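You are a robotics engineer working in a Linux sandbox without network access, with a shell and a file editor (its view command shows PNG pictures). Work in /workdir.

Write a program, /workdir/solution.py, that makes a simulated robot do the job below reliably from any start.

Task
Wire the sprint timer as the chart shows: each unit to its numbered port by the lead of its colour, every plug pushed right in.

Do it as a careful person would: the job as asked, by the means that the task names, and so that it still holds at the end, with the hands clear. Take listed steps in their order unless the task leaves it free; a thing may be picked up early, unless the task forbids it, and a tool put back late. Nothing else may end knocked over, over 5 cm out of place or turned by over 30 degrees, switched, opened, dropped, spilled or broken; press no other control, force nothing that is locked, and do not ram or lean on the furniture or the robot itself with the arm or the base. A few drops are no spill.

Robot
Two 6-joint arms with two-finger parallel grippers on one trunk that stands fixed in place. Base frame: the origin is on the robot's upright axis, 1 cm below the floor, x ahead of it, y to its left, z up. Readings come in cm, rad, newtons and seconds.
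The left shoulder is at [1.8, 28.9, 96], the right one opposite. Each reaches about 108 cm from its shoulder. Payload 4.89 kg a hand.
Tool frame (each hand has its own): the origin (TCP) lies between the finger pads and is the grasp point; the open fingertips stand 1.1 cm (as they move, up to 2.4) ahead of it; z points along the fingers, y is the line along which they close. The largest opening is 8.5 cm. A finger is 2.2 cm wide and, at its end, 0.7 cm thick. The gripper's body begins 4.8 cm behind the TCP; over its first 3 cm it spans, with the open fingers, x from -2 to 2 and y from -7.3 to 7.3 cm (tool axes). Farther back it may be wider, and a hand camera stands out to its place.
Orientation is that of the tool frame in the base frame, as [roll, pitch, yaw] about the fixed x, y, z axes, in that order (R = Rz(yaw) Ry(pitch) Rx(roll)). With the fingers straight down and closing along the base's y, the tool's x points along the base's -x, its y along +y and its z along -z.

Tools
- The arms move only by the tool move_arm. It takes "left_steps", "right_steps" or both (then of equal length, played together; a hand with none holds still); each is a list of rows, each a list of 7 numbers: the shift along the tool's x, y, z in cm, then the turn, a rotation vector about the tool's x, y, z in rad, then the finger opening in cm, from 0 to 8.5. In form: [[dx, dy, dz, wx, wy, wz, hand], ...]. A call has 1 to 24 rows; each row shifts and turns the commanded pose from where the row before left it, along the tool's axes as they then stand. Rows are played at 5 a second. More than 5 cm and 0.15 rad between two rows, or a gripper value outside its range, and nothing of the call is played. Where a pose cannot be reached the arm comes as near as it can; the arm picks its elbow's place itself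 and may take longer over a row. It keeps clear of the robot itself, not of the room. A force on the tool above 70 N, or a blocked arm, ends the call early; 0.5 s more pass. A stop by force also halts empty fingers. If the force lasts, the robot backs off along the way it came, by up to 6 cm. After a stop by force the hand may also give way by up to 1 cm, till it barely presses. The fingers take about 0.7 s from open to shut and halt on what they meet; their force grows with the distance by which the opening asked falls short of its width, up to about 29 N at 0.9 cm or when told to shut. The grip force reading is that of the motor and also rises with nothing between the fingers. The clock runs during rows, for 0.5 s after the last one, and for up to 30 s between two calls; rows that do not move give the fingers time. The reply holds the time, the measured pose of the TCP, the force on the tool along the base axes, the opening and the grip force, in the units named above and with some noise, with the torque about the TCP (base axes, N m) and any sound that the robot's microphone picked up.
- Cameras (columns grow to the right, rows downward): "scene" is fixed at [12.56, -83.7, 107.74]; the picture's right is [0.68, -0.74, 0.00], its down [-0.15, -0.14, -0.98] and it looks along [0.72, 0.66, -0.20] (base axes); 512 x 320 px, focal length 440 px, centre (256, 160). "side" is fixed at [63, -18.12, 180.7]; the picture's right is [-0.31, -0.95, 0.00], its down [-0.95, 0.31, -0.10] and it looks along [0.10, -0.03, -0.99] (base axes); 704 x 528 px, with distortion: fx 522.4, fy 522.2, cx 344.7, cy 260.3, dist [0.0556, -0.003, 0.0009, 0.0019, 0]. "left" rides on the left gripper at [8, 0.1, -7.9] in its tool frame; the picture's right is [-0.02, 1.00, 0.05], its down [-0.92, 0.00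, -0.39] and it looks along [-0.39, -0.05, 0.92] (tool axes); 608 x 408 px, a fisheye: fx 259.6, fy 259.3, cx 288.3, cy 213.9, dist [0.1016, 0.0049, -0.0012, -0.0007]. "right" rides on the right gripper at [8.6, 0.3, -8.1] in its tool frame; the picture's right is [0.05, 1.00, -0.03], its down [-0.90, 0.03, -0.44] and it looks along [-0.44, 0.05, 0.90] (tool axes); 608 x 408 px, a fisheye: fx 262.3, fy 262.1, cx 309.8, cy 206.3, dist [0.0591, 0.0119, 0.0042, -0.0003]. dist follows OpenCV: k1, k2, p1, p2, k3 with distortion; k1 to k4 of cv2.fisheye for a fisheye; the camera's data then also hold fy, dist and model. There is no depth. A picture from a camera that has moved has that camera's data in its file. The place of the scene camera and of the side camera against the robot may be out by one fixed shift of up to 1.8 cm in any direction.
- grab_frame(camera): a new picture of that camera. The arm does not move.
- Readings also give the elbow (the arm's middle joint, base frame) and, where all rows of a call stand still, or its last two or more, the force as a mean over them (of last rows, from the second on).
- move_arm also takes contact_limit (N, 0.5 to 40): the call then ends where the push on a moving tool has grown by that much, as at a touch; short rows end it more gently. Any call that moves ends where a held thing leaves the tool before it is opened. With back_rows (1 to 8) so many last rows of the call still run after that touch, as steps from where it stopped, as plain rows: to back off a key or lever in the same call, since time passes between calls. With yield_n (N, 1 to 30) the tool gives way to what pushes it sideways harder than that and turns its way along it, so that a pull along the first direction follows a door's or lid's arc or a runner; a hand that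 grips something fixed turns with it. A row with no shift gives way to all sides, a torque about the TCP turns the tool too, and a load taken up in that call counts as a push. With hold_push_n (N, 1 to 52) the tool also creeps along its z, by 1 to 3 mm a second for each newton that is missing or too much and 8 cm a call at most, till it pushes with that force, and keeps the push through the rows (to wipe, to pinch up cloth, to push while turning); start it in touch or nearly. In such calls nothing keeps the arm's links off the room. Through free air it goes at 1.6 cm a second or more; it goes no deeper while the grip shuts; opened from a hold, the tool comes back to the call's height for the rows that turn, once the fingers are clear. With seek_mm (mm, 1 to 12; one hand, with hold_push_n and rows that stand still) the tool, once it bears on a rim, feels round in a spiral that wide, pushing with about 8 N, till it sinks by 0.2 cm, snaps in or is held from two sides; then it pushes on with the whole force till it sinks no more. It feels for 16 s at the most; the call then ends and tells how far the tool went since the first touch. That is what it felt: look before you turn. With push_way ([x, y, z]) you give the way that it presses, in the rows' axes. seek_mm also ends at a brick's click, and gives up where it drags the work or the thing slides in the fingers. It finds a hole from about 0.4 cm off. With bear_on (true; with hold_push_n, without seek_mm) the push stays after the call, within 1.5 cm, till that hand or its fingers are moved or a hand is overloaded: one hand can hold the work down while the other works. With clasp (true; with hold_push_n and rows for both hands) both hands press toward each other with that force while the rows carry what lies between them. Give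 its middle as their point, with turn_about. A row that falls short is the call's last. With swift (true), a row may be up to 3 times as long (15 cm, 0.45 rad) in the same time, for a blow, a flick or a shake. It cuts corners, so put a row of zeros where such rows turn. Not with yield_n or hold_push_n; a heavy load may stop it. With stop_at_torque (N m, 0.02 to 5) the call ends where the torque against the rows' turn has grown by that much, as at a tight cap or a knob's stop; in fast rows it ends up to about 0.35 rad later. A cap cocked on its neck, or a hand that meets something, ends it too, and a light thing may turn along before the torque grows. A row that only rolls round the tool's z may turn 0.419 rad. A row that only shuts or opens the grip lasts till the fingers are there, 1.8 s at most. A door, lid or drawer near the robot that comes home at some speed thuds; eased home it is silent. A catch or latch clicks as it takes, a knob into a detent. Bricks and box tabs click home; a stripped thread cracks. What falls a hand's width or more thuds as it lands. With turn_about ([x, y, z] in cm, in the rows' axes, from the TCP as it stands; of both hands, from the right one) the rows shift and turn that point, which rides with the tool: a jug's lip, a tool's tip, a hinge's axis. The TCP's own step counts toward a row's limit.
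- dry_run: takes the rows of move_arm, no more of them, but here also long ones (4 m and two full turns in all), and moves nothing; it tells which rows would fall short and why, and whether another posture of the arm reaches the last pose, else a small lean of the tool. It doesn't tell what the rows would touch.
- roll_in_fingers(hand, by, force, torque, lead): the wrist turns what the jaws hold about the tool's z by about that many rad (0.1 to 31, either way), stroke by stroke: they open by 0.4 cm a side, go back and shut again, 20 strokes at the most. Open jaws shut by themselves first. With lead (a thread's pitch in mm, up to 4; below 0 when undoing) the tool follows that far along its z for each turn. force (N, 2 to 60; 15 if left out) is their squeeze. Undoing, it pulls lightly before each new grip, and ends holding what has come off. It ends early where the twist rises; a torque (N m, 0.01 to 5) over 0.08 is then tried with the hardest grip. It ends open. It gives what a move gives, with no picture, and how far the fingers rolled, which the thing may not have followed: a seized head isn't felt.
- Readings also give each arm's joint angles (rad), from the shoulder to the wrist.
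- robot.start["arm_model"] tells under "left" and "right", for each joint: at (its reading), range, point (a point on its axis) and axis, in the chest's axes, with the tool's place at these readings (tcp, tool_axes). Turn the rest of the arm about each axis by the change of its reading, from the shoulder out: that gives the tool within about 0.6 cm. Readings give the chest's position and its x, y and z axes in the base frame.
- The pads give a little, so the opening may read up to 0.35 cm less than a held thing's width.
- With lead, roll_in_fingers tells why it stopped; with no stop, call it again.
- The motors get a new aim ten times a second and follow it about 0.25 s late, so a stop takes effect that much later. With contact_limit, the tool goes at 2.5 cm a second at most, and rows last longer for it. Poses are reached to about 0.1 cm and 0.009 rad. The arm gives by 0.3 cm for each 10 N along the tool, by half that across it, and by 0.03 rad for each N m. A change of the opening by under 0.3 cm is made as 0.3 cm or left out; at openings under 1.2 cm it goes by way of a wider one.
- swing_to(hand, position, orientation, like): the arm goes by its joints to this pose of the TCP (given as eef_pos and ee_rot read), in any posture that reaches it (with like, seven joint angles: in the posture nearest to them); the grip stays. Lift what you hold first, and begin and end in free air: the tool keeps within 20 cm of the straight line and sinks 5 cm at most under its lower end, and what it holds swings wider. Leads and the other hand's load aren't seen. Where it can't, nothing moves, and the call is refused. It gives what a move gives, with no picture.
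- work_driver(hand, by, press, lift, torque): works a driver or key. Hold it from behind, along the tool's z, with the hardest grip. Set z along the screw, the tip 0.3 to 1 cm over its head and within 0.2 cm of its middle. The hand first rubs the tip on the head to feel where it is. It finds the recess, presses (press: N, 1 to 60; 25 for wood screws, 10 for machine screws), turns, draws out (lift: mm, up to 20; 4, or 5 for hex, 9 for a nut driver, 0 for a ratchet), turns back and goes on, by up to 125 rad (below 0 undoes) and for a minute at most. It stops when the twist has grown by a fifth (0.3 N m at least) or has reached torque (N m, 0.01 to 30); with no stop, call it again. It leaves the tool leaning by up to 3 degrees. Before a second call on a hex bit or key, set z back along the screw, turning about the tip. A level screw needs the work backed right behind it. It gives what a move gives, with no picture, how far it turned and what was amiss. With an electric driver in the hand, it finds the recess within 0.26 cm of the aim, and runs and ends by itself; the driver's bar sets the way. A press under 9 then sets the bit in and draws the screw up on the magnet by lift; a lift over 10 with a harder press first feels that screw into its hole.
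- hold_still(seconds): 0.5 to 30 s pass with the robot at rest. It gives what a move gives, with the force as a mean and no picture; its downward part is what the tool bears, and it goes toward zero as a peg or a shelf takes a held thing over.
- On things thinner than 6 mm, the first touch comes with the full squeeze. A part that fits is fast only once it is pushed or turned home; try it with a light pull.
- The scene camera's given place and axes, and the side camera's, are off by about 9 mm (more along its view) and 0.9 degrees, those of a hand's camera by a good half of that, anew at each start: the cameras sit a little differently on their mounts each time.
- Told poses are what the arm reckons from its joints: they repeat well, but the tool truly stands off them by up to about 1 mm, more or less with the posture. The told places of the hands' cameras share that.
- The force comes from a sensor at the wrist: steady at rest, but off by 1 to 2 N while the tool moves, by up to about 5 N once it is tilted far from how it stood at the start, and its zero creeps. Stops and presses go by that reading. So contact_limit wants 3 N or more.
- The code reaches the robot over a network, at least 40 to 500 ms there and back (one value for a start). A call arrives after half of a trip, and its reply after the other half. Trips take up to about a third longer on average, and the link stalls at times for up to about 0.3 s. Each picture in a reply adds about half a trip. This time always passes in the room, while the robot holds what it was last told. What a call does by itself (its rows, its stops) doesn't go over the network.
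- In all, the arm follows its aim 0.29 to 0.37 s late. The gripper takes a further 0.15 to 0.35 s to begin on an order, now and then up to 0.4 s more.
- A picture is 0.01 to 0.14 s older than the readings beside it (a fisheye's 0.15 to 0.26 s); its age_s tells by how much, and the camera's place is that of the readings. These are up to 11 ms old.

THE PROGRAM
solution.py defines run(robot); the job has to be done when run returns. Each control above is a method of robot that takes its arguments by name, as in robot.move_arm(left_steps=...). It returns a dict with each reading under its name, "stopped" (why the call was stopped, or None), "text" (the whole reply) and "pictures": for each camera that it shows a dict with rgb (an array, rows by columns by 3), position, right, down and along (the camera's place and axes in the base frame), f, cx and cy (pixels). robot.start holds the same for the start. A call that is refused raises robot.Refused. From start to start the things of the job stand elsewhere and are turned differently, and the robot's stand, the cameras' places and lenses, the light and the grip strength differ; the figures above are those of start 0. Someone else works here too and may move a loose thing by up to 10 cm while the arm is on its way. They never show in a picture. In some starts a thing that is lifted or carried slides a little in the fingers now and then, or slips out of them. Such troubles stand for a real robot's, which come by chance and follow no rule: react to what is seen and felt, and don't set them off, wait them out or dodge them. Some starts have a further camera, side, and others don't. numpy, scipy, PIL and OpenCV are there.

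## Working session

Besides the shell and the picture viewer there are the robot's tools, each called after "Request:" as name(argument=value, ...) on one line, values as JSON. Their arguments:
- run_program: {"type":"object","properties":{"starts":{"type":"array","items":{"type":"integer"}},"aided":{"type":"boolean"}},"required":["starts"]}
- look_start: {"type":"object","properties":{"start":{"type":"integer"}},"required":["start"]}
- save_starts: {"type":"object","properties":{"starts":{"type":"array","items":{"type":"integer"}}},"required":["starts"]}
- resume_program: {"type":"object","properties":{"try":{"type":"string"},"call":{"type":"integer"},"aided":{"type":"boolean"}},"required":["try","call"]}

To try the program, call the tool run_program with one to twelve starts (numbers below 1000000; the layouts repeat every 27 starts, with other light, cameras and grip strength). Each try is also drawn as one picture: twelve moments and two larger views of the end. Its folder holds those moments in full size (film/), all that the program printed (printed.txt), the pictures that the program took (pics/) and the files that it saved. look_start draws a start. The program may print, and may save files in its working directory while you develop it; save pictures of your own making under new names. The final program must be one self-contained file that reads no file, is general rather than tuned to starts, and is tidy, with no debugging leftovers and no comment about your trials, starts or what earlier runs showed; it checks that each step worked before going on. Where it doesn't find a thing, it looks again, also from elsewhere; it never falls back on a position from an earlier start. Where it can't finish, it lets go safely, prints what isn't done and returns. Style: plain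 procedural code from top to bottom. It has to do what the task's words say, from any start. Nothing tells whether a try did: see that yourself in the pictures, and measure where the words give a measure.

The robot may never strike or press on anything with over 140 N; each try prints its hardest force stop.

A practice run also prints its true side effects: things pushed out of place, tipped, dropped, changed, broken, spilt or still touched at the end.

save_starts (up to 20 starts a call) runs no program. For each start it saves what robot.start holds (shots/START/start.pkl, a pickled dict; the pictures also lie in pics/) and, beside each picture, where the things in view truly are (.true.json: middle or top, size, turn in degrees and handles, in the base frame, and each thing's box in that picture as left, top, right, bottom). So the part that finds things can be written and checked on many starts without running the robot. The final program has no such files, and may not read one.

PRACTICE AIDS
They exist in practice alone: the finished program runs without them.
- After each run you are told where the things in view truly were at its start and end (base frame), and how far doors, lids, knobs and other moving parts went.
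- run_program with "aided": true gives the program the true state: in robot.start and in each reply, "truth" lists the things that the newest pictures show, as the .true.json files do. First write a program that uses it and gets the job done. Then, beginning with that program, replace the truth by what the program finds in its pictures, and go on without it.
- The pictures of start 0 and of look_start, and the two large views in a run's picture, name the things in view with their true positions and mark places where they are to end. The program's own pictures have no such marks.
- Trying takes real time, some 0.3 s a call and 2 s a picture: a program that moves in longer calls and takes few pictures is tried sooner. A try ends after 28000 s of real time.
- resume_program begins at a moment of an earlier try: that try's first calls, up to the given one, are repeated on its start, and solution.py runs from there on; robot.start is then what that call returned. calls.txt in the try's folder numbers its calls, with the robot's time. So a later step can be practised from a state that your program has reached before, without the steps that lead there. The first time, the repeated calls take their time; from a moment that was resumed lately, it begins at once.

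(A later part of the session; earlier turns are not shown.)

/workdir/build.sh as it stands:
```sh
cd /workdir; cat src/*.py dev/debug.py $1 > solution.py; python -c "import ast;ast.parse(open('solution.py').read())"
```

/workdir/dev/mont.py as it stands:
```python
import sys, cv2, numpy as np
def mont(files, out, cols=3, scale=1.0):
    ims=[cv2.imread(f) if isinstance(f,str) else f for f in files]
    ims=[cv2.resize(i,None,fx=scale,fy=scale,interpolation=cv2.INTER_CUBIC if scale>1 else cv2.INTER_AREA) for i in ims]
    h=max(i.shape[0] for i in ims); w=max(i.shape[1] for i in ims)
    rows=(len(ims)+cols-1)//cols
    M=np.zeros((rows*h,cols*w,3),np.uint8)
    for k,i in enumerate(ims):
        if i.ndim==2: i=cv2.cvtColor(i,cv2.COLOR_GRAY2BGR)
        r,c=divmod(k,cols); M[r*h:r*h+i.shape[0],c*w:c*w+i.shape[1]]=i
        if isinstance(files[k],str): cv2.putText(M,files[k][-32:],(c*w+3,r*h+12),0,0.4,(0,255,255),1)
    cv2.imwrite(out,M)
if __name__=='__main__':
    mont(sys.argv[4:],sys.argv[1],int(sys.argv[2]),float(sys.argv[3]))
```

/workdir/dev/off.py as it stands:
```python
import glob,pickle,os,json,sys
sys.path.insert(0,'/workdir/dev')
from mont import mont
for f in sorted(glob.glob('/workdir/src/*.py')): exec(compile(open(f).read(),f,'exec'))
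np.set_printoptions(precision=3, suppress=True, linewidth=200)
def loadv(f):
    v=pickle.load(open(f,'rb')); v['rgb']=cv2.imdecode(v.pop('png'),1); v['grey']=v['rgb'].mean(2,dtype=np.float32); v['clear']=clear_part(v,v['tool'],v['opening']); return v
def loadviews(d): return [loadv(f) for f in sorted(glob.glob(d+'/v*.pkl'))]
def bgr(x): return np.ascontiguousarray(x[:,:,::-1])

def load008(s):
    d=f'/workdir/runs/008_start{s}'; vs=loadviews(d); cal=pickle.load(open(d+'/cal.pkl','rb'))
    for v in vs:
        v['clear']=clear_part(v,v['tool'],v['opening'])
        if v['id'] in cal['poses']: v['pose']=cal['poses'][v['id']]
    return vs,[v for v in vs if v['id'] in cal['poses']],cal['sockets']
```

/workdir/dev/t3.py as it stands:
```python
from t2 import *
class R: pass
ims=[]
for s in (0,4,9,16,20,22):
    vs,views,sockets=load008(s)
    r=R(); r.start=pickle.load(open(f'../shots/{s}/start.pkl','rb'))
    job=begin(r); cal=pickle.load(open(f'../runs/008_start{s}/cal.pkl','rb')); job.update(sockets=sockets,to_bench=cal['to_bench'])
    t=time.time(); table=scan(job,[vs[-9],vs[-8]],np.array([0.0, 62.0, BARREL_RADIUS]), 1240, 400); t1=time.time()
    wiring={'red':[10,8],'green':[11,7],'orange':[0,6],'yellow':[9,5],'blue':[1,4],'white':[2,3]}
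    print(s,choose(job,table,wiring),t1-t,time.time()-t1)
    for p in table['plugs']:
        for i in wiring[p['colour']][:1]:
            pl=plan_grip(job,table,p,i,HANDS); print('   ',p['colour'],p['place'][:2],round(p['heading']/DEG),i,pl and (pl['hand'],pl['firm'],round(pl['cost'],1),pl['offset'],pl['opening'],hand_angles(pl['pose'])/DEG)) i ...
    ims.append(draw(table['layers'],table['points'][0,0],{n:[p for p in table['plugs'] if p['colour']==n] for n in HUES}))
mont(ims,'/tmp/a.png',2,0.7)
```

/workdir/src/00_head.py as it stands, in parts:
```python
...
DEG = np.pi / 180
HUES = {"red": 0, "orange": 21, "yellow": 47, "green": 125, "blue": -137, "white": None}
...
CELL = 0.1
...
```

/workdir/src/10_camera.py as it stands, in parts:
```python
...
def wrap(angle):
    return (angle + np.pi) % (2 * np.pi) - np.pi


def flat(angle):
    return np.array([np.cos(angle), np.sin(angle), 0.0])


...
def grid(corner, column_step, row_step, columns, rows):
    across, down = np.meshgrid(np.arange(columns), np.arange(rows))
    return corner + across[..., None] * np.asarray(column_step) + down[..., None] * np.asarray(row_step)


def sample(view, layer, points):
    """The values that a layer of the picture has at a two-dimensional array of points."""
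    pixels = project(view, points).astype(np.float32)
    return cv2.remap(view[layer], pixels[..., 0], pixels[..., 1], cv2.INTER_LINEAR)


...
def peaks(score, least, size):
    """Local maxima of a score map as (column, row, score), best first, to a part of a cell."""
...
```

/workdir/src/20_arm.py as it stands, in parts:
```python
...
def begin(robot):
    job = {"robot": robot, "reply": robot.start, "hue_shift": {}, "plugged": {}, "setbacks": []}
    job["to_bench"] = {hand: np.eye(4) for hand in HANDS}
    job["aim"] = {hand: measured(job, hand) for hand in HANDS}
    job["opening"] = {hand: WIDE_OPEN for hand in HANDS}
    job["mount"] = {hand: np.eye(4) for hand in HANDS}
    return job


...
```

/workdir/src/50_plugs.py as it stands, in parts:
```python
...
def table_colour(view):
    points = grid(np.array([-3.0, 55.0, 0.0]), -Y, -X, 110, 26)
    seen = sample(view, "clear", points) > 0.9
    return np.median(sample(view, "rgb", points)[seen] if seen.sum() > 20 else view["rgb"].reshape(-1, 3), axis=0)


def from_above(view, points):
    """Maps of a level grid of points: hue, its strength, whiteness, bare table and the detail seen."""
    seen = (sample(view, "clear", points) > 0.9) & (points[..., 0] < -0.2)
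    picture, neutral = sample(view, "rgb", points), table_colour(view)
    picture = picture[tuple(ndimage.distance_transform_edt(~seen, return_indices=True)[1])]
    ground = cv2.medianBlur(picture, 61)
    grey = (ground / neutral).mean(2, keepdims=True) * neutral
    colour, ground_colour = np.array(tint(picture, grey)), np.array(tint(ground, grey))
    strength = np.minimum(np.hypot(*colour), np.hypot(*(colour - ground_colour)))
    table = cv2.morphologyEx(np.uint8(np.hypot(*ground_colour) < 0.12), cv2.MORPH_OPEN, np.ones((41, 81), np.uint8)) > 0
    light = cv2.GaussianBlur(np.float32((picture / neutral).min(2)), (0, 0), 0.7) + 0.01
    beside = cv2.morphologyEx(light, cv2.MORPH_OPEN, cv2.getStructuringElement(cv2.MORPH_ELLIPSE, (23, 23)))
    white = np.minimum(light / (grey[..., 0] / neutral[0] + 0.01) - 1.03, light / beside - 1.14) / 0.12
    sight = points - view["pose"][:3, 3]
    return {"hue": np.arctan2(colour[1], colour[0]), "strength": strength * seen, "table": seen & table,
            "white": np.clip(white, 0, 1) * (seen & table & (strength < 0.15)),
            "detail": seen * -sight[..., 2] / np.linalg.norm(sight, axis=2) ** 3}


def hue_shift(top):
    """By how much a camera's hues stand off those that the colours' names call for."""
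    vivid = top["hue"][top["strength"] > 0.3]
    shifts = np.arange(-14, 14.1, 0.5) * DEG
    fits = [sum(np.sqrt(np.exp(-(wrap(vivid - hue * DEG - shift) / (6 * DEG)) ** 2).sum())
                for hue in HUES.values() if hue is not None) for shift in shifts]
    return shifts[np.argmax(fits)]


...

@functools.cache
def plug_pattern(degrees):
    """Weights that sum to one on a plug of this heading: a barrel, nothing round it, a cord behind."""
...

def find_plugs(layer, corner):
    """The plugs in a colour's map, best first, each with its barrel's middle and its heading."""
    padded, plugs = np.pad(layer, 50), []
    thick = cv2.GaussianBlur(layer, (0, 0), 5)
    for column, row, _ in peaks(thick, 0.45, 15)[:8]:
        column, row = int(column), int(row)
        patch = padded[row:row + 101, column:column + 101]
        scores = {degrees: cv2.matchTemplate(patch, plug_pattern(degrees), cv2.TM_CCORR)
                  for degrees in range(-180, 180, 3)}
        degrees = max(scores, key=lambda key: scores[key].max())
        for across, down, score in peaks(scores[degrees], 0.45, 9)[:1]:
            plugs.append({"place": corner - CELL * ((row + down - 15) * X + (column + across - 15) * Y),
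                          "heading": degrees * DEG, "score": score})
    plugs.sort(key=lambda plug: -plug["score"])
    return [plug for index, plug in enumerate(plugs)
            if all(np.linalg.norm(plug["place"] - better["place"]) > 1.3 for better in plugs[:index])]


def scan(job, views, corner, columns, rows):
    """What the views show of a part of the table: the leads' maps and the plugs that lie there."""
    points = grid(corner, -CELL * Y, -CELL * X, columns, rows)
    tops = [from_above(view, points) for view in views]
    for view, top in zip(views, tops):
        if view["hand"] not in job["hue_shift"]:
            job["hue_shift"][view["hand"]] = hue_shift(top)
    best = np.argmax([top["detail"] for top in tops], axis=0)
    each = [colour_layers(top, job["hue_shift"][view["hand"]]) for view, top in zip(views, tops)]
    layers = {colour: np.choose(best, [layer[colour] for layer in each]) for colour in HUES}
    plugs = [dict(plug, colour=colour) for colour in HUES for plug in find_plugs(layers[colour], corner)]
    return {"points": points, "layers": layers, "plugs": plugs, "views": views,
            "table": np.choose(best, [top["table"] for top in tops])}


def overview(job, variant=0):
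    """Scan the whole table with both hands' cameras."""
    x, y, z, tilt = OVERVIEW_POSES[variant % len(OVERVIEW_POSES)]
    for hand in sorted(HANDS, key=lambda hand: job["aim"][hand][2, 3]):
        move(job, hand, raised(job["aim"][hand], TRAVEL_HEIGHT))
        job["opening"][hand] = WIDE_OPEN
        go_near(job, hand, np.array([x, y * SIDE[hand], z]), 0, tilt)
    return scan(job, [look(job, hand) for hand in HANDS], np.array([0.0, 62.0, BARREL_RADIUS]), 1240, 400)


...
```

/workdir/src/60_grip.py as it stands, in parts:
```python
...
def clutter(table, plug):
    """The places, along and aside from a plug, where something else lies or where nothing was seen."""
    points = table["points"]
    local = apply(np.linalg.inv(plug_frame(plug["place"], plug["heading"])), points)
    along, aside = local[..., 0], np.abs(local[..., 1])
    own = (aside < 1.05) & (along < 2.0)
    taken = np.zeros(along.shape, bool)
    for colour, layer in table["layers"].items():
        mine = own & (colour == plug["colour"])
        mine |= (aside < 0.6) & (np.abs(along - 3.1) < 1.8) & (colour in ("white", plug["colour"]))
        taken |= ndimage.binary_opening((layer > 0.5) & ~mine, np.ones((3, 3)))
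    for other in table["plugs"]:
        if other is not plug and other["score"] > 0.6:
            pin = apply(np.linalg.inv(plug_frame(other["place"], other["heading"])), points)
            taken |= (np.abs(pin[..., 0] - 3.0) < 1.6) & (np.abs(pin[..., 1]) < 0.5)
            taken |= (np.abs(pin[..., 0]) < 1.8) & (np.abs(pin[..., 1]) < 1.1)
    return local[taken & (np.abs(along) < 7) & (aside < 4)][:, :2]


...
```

View /tmp/a.png

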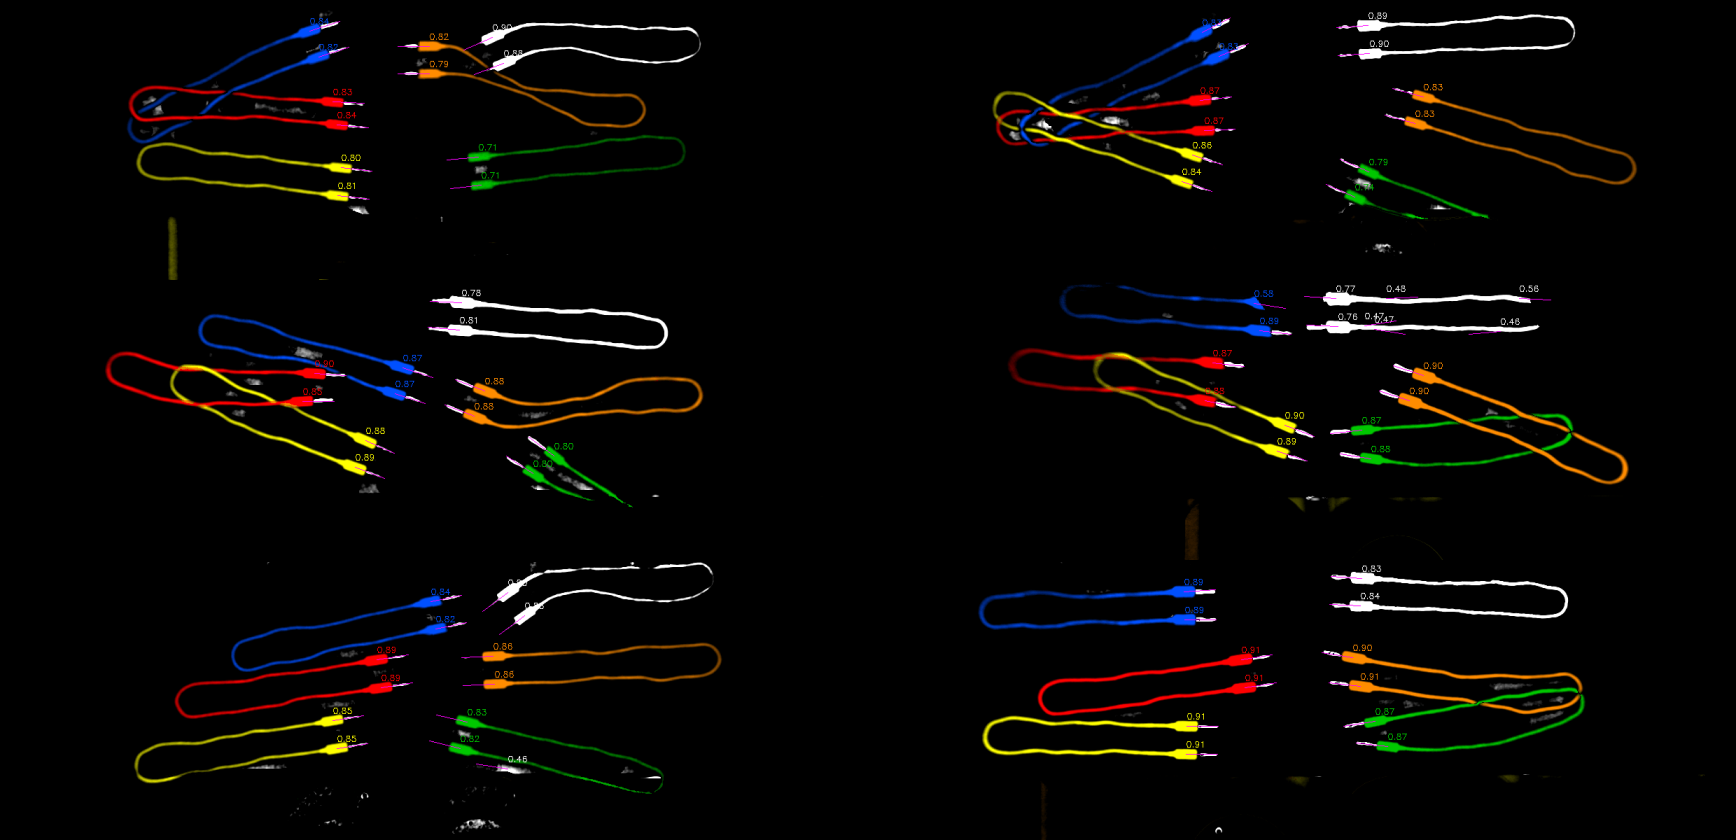

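```bash
cd /workdir && python - <<'E'
p='/workdir/src/50_plugs.py'; s=open(p).read()
s=s.replace('''    white = np.minimum(light / (grey[..., 0] / neutral[0] + 0.01) - 1.03, light / beside - 1.14) / 0.12
''','''    white = np.minimum(light / (grey[..., 0] / neutral[0] + 0.01) - 0.97, light / beside - 1.08)
''')
s=s.replace('np.clip(white, 0, 1) * (seen & table & (strength < 0.15))','np.maximum(white, 0) * (seen & table & (strength < 0.15))')
a=s.index('def hue_shift'); b=s.index('@functools.cache')
s=s[:a]+'''def colour_strengths(top, shift):
    """For each colour a map of how strongly it shows, for a camera whose hues are shifted so."""
    named = [name for name in HUES if HUES[name] is not None]
    apart = np.abs([wrap(top["hue"] - shift - HUES[name] * DEG) for name in named])
    nearest = np.where(apart.min(0) < 30 * DEG, apart.argmin(0), -1)
    maps = {name: np.float32(top["strength"] * (nearest == index)) for index, name in enumerate(named)}
    return dict(maps, white=np.float32(top["white"]))


def make_palette(top):
    """How a camera shows the leads: the shift of its hues, and each colour's strength on a barrel."""
    vivid = top["hue"][top["strength"] > 0.3]
    shifts = np.arange(-14, 14.1, 0.5) * DEG
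    fits = [sum(np.sqrt(np.exp(-(wrap(vivid - hue * DEG - shift) / (6 * DEG)) ** 2).sum())
                for hue in HUES.values() if hue is not None) for shift in shifts]
    palette = {"shift": shifts[np.argmax(fits)]}
    for colour, strength in colour_strengths(top, palette["shift"]).items():
        palette[colour] = max(0.2, cv2.medianBlur(cv2.erode(strength, np.ones((5, 5), np.uint8)), 5).max())
    return palette


def colour_layers(top, palette):
    """For each colour a map of how surely its lead covers each place."""
    return {colour: np.clip(2 * strength / palette[colour] - 0.4, 0, 1)
            for colour, strength in colour_strengths(top, palette["shift"]).items()}


'''+s[b:]
s=s.replace('job["hue_shift"][view["hand"]] = hue_shift(top)','job["palette"][view["hand"]] = make_palette(top)').replace('"hue_shift"','"palette"')
open(p,'w').write(s)
E
sed -i 's/"hue_shift"/"palette"/' src/20_arm.py dev/debug.py; sed -i '/^STRENGTHS/d' src/00_head.py; cd dev; sed -i 's/^    print(s,choose.*/    print({h:{k:round(float(x),2) for k,x in p.items()} for h,p in job["palette"].items()})/; s/for i in wiring\[p\[.colour.\]\]\[:1\]/for i in []/' t3.py; python t3.py
```

```text
{'right': {'shift': -0.03, 'red': 0.59, 'orange': 0.8, 'yellow': 0.71, 'green': 0.25, 'blue': 0.48, 'white': 0.55}}
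{'right': {'shift': 0.0, 'red': 0.6, 'orange': 0.83, 'yellow': 0.79, 'green': 0.26, 'blue': 0.51, 'white': 0.83}}
{'right': {'shift': 0.03, 'red': 0.69, 'orange': 0.97, 'yellow': 0.86, 'green': 0.3, 'blue': 0.54, 'white': 0.93}}
{'right': {'shift': -0.01, 'red': 0.83, 'orange': 1.48, 'yellow': 1.14, 'green': 0.41, 'blue': 0.72, 'white': 1.48}}
{'right': {'shift': -0.01, 'red': 0.75, 'orange': 0.86, 'yellow': 0.88, 'green': 0.3, 'blue': 0.56, 'white': 0.57}}
{'right': {'shift': 0.04, 'red': 0.78, 'orange': 1.15, 'yellow': 1.02, 'green': 0.36, 'blue': 0.66, 'white': 1.12}}
```

View /tmp/a.png

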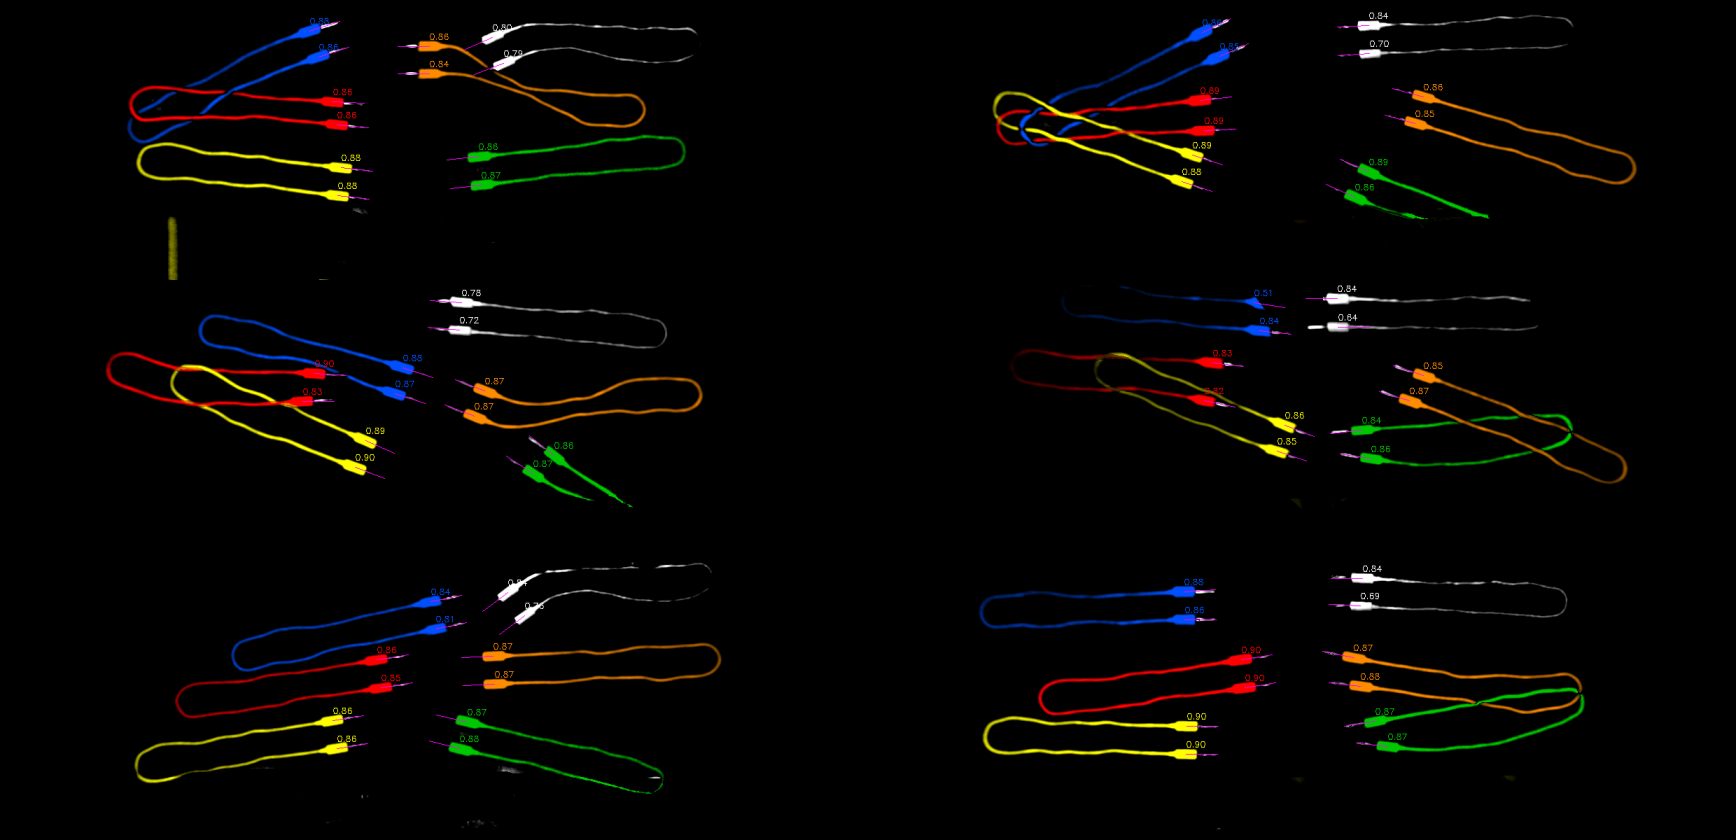

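```bash
cd /workdir && python - <<'E'
p='/workdir/src/50_plugs.py'; s=open(p).read()
s=s.replace('''    return palette
''','''    palette["white"] *= 0.6
    return palette
''')
a=s.index('def find_plugs'); b=s.index('def scan')
s=s[:a]+'''def cord_behind(layer, corner, place, heading):
    """How surely the colour goes on behind a plug, farther than a pin would."""
    ways = np.array([flat(heading + turn) for turn in np.arange(-40, 41) * DEG])
    cells = (corner - place + np.arange(5.0, 8.0, 0.5)[:, None, None] * ways) / CELL
    return ndimage.map_coordinates(layer, [cells[..., 0], cells[..., 1]], order=1).max(1).mean()


def find_plugs(layer, corner):
    """The plugs in a colour's map, best first, each with its barrel's middle and its heading."""
    padded, plugs = np.pad(layer, 50), []
    for column, row, _ in peaks(cv2.GaussianBlur(layer, (0, 0), 5), 0.4, 15)[:8]:
        column, row = int(column), int(row)
        patch = padded[row:row + 101, column:column + 101]
        scores = {degrees: cv2.matchTemplate(patch, plug_pattern(degrees), cv2.TM_CCORR) for degrees in range(0, 360, 3)}
        best = max(scores, key=lambda degrees: scores[degrees].max())
        for degrees in (best, (best + 180) % 360):
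            for across, down, score in peaks(scores[degrees], 0.4, 9)[:1]:
                place = corner - CELL * ((row + down - 15) * X + (column + across - 15) * Y)
                score += 0.15 * cord_behind(layer, corner, place, degrees * DEG)
                plugs.append({"place": place, "heading": wrap(degrees * DEG), "score": float(score)})
    plugs.sort(key=lambda plug: -plug["score"])
    return [plug for index, plug in enumerate(plugs) if plug["score"] > 0.55
            and all(np.linalg.norm(plug["place"] - better["place"]) > 1.3 for better in plugs[:index])]


'''+s[b:]
open(p,'w').write(s)
E
sed -i 's/other\["score"\] > 0.6/other["score"] > 0.7/' src/60_grip.py; sh build.sh; cd dev; python t3.py >/dev/null
```

```text
(no output)
```

Request:
run_program(starts=[2,9,16,23], aided=true)

```text
start 2: the program ran to its end; ended at 1310 s after 604 calls; force stops 0; side effects: none; picture: runs/009_start2/film.png
truly, at the start (base frame, cm): green lead middle [53.0, -31.4, 74.1]; green plug middle [51.0, -14.0, 74.5], turned 0.0 degrees; green plug middle [55.0, -14.0, 74.5], turned 0.0 degrees; red lead middle [60.5, 19.6, 74.3]; red plug middle [60.9, 2.5, 74.5], turned -172.0 degrees; red plug middle [64.9, 3.1, 74.5], turned -173.0 degrees; yellow lead middle [57.9, 33.0, 74.3]; yellow plug middle [54.0, 16.0, 74.5], turned 175.0 degrees; yellow plug middle [57.6, 15.7, 74.5], turned 175.0 degrees; white lead middle [70.5, -22.9, 74.1]; white plug middle [69.7, -5.5, 74.5], turned -4.0 degrees; white plug middle [73.7, -5.8, 74.5], turned -4.0 degrees; blue lead middle [63.6, 26.9, 74.2]; blue plug middle [70.5, 11.6, 74.5], turned -150.0 degrees; blue plug middle [74.4, 12.5, 74.5], turned -148.0 degrees; orange lead middle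 [61.0, -25.4, 74.1]
truly, at the end (base frame, cm): green lead middle [54.0, 0.1, 67.9]; green plug middle [47.0, -0.8, 42.7], turned 13.0 degrees; green plug middle [78.0, 2.8, 77.8], turned -91.0 degrees; red lead middle [67.5, 7.4, 76.8]; red plug middle [78.1, 7.2, 77.8], turned -91.0 degrees; red plug middle [78.3, 24.2, 77.8], turned -91.0 degrees; yellow lead middle [67.9, 0.8, 76.3]; yellow plug middle [77.9, -6.0, 77.8], turned -91.0 degrees; yellow plug middle [78.2, 14.7, 77.8], turned -90.0 degrees; white lead middle [68.3, -24.7, 75.0]; white plug middle [77.9, -14.8, 77.8], turned -91.0 degrees; white plug middle [77.3, -22.3, 77.8], turned -91.0 degrees; blue lead middle [68.3, -16.5, 75.9]; blue plug middle [77.6, -31.8, 77.8], turned -91.0 degrees; blue plug middle [77.9, -10.4, 77.8], turned -91.0 degrees; orange lead middle [58.3, -3.5, 75.0]
{4: 'blue', 1: 'blue', 2: 'white', 3: 'white', 7: 'green', 5: 'yellow', 6: 'orange', 9: 'yellow', 8: 'red', 10: 'red'} ['green', 'green', 'red', 'green', 'yellow', 'red', 'orange', 'orange', 'orange', 'yellow', 'red', 'red', 'orange', 'orange']

start 9: the program ran to its end; ended at 1165 s after 532 calls; force stops 0; side effects: none; picture: runs/009_start9/film.png
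truly, at the start (base frame, cm): green lead middle [43.1, -34.0, 69.2]; green plug middle [49.9, -20.0, 75.1], turned 145.0 degrees; green plug middle [52.4, -23.1, 75.1], turned 140.0 degrees; red lead middle [64.3, 26.9, 74.8]; red plug middle [60.9, 10.7, 75.1], turned -178.0 degrees; red plug middle [64.7, 8.8, 75.1], turned 174.0 degrees; yellow lead middle [59.9, 18.7, 74.7]; yellow plug middle [50.8, 3.7, 75.1], turned 158.0 degrees; yellow plug middle [54.5, 2.1, 75.1], turned 154.0 degrees; white lead middle [70.2, -27.8, 74.6]; white plug middle [70.2, -10.3, 75.1], turned -7.0 degrees; white plug middle [74.2, -10.8, 75.1], turned -7.0 degrees; blue lead middle [68.6, 13.4, 74.6]; blue plug middle [61.2, -2.3, 75.1], turned 160.0 degrees; blue plug middle [64.8, -3.6, 75.1], turned 160.0 degrees; orange lead middle [58.9, -31.0, 74.6]
truly, at the end (base frame, cm): green lead middle [63.8, 13.5, 76.2]; green plug middle [78.3, 29.9, 78.4], turned 88.0 degrees; green plug middle [77.1, -1.0, 78.4], turned 88.0 degrees; red lead middle [61.8, 12.5, 75.7]; red plug middle [77.3, 3.4, 78.4], turned -92.0 degrees; red plug middle [77.9, 20.4, 78.3], turned -92.0 degrees; yellow lead middle [62.0, 4.0, 76.0]; yellow plug middle [76.8, -9.8, 78.4], turned -92.0 degrees; yellow plug middle [77.6, 10.9, 78.3], turned -92.0 degrees; white lead middle [64.5, -29.1, 75.8]; white plug middle [76.4, -18.6, 78.3], turned -92.0 degrees; white plug middle [76.1, -26.1, 78.4], turned -92.0 degrees; blue lead middle [60.2, -22.6, 75.7]; blue plug middle [75.7, -35.6, 78.3], turned -92.0 degrees; blue plug middle [76.5, -14.2, 78.4], turned -93.0 degrees; orange lead middle [64.7, -21.3, 76.9]
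{3: 'white', 2: 'white', 4: 'blue', 1: 'blue', 10: 'red', 0: 'orange', 8: 'red', 9: 'yellow', 5: 'yellow', 6: 'orange', 11: 'green', 7: 'green'} ['white', 'red', 'orange', 'green', 'green', 'green', 'green']

start 16: the program ran to its end; ended at 1170 s after 507 calls; force stops 0; side effects: none; picture: runs/009_start16/film.png
truly, at the start (base frame, cm): green lead middle [64.6, -1.2, 73.5]; green plug middle [58.3, 14.3, 73.9], turned 4.0 degrees; green plug middle [61.7, 16.4, 73.9], turned 18.0 degrees; red lead middle [61.5, 54.3, 73.6]; red plug middle [61.0, 37.0, 73.9], turned -179.0 degrees; red plug middle [66.6, 37.3, 73.9], turned -172.0 degrees; yellow lead middle [60.6, 42.5, 73.5]; yellow plug middle [56.2, 25.5, 73.9], turned 175.0 degrees; yellow plug middle [60.0, 25.3, 73.9], turned 172.0 degrees; white lead middle [81.4, 6.7, 73.4]; white plug middle [75.3, 23.0, 73.9], turned 14.0 degrees; white plug middle [79.3, 24.0, 73.9], turned 14.0 degrees; blue lead middle [72.4, 49.2, 73.4]; blue plug middle [72.7, 31.8, 73.9], turned -173.0 degrees; blue plug middle [76.6, 32.3, 73.9], turned -173.0 degrees; orange lead middle [67.0, -8.4, 73.6]
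truly, at the end (base frame, cm): green lead middle [66.3, 41.1, 75.2]; green plug middle [71.6, 65.2, 77.2], turned -76.0 degrees; green plug middle [78.7, 35.1, 77.2], turned -77.0 degrees; red lead middle [61.7, 42.6, 74.5]; red plug middle [77.7, 39.4, 77.2], turned -77.0 degrees; red plug middle [73.9, 56.0, 77.2], turned -77.0 degrees; yellow lead middle [67.0, 37.2, 74.9]; yellow plug middle [80.8, 26.6, 77.2], turned -77.0 degrees; yellow plug middle [76.1, 46.7, 77.2], turned -77.0 degrees; white lead middle [72.0, 19.7, 75.1]; white plug middle [82.7, 18.0, 77.2], turned -76.0 degrees; white plug middle [84.5, 10.7, 77.2], turned -77.0 degrees; blue lead middle [75.4, 18.9, 76.6]; blue plug middle [86.6, 1.5, 77.2], turned -77.0 degrees; blue plug middle [81.8, 22.3, 77.2], turned -49.0 degrees; orange lead middle [72.8, 15.1, 75.2]
{3: 'white', 2: 'white', 1: 'blue', 10: 'red', 8: 'red', 9: 'yellow', 5: 'yellow', 6: 'orange', 0: 'orange', 7: 'green', 11: 'green', 4: 'blue'} ['white', 'blue', 'blue', 'blue', 'red', 'orange', 'blue']

start 23: the program ran to its end; ended at 1098 s after 542 calls; force stops 0; side effects: none; picture: runs/009_start23/film.png
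truly, at the start (base frame, cm): green lead middle [59.5, -29.1, 73.6]; green plug middle [55.6, -12.1, 74.0], turned 6.0 degrees; green plug middle [59.6, -11.7, 74.0], turned 6.0 degrees; red lead middle [52.7, 35.8, 73.6]; red plug middle [60.0, 19.8, 74.0], turned -153.0 degrees; red plug middle [63.2, 22.1, 74.0], turned -148.0 degrees; yellow lead middle [54.9, 19.3, 73.6]; yellow plug middle [54.1, 1.9, 74.0], turned -176.0 degrees; yellow plug middle [58.2, 2.3, 74.0], turned -176.0 degrees; white lead middle [80.1, -26.4, 73.6]; white plug middle [73.2, -10.4, 74.0], turned 17.0 degrees; white plug middle [77.1, -9.3, 74.0], turned 17.0 degrees; blue lead middle [68.6, 32.6, 73.6]; blue plug middle [70.3, 16.1, 74.0], turned 178.0 degrees; blue plug middle [74.2, 15.9, 74.0], turned 178.0 degrees; orange lead middle [66.7, -12.7, 73.5]
truly, at the end (base frame, cm): green lead middle [59.8, 26.1, 75.1]; green plug middle [72.1, 44.3, 77.3], turned -80.0 degrees; green plug middle [77.3, 13.8, 77.3], turned -80.0 degrees; red lead middle [58.6, 24.4, 74.7]; red plug middle [76.5, 18.1, 77.3], turned -80.0 degrees; red plug middle [73.7, 34.9, 77.3], turned -80.0 degrees; yellow lead middle [60.9, 13.1, 74.8]; yellow plug middle [78.8, 5.1, 77.3], turned -80.0 degrees; yellow plug middle [75.3, 25.5, 77.3], turned -80.0 degrees; white lead middle [65.2, -4.6, 75.4]; white plug middle [80.2, -3.6, 77.3], turned -80.0 degrees; white plug middle [81.4, -11.0, 77.3], turned -81.0 degrees; blue lead middle [65.6, -13.4, 74.9]; blue plug middle [83.2, -20.3, 77.3], turned -80.0 degrees; blue plug middle [79.5, 0.8, 77.3], turned -80.0 degrees; orange lead middle [68.2, -11.9, 74.7]
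{1: 'blue', 4: 'blue', 0: 'orange', 6: 'orange', 3: 'white', 10: 'red', 8: 'red', 2: 'white', 9: 'yellow', 5: 'yellow', 7: 'green', 11: 'green'} ['white', 'white', 'green', 'green', 'green', 'green', 'green', 'green']
```

```bash
cd /workdir/dev && cat > ov.py <<'E'
# overview sequence of a run as ortho maps: ov.py run [cols] [scale] [from] [to]
from off import *
d='/workdir/runs/'+sys.argv[1]; cols=int(sys.argv[2]) if len(sys.argv)>2 else 4; sc=float(sys.argv[3]) if len(sys.argv)>3 else 0.4
a=int(sys.argv[4]) if len(sys.argv)>4 else 0; b=int(sys.argv[5]) if len(sys.argv)>5 else 999
def ortho(l,r):
    pts=grid(np.array([5,55,0.73]),-0.1*Y,-0.1*X,1100,440); out=[]
    for v in (l,r): out.append(np.clip(sample(v,'rgb',pts)/table_colour(v)*130,0,255).astype(np.uint8))
    im=bgr(np.hstack([out[0][:,:550],out[1][:,550:]])); cv2.putText(im,f"v{l['id']}",(5,430),0,1.4,(0,255,255),3); return im
vs=[v for v in loadviews(d) if v['by']=='overview' and a<=v['id']<=b]
mont([ortho(l,r) for l,r in zip(vs[::2],vs[1::2])],'/tmp/a.png',cols,sc)
E
python ov.py 009_start2
```

```text
(no output)
```

View /tmp/a.png

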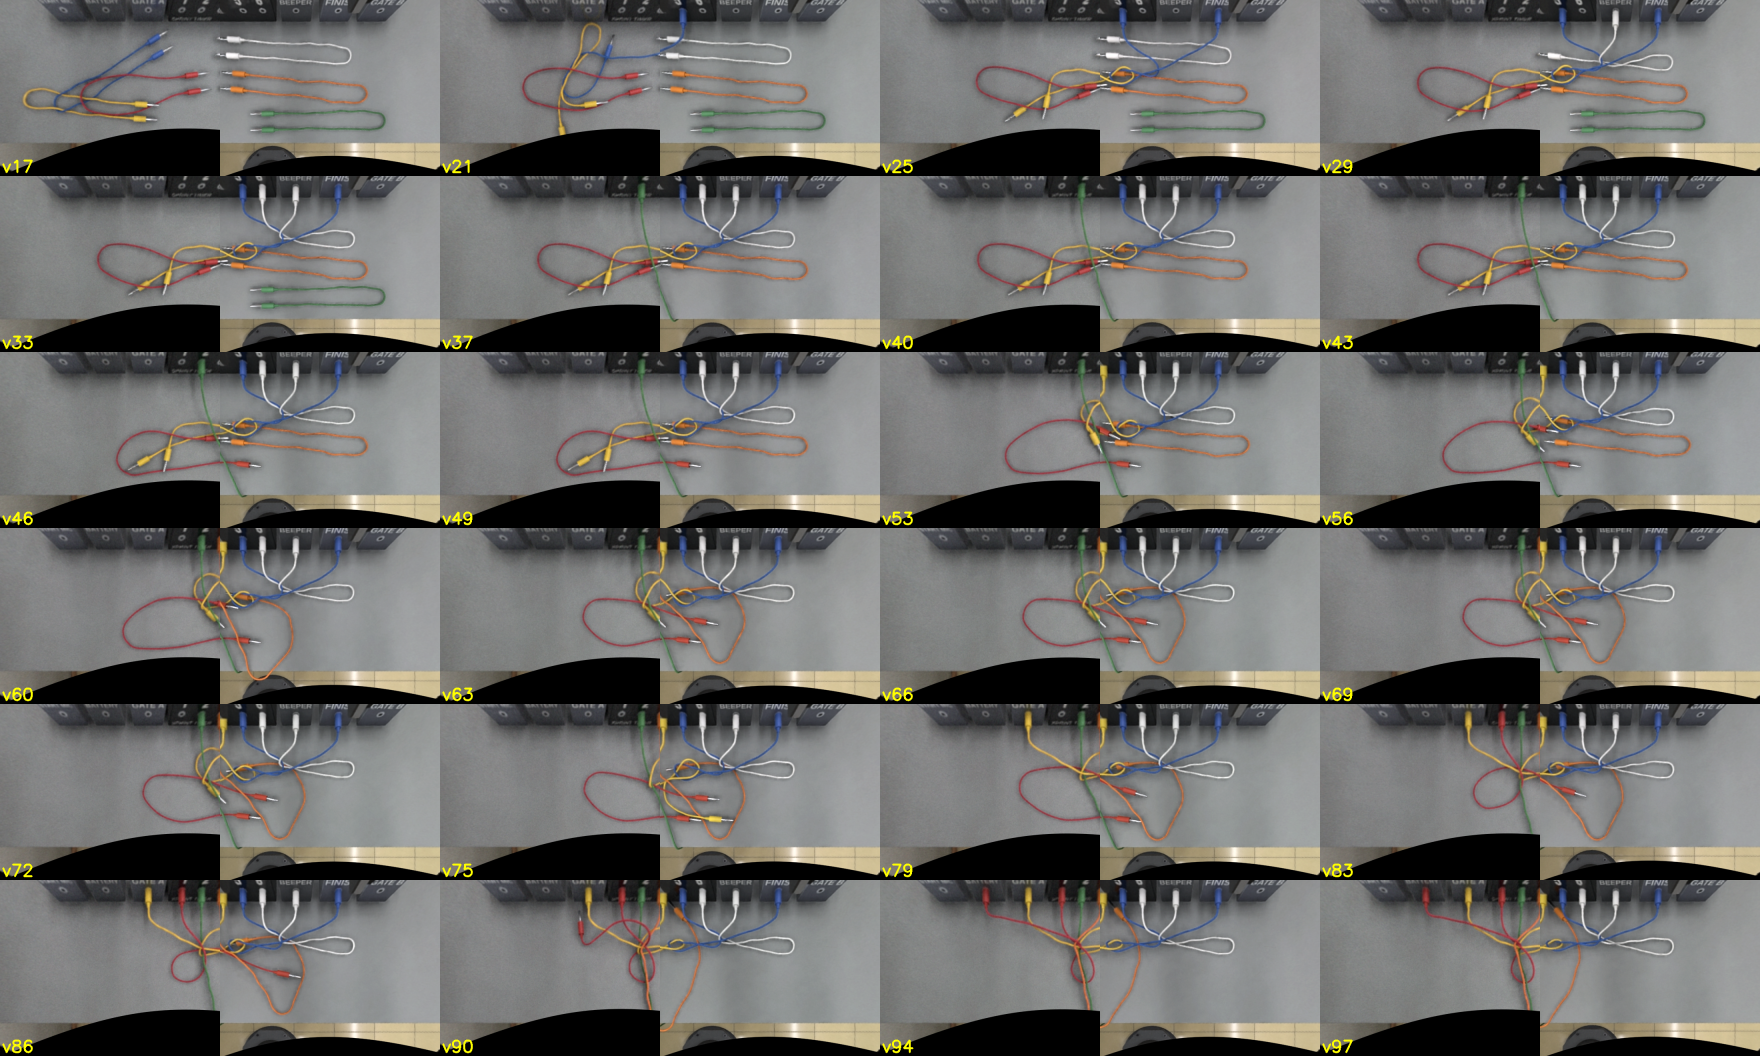

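```bash
cd /workdir/dev && python ov.py 009_start9; cp /tmp/a.png /tmp/b.png; python ov.py 009_start16; cp /tmp/a.png /tmp/c.png; python ov.py 009_start23
```

```text
(no output)
```

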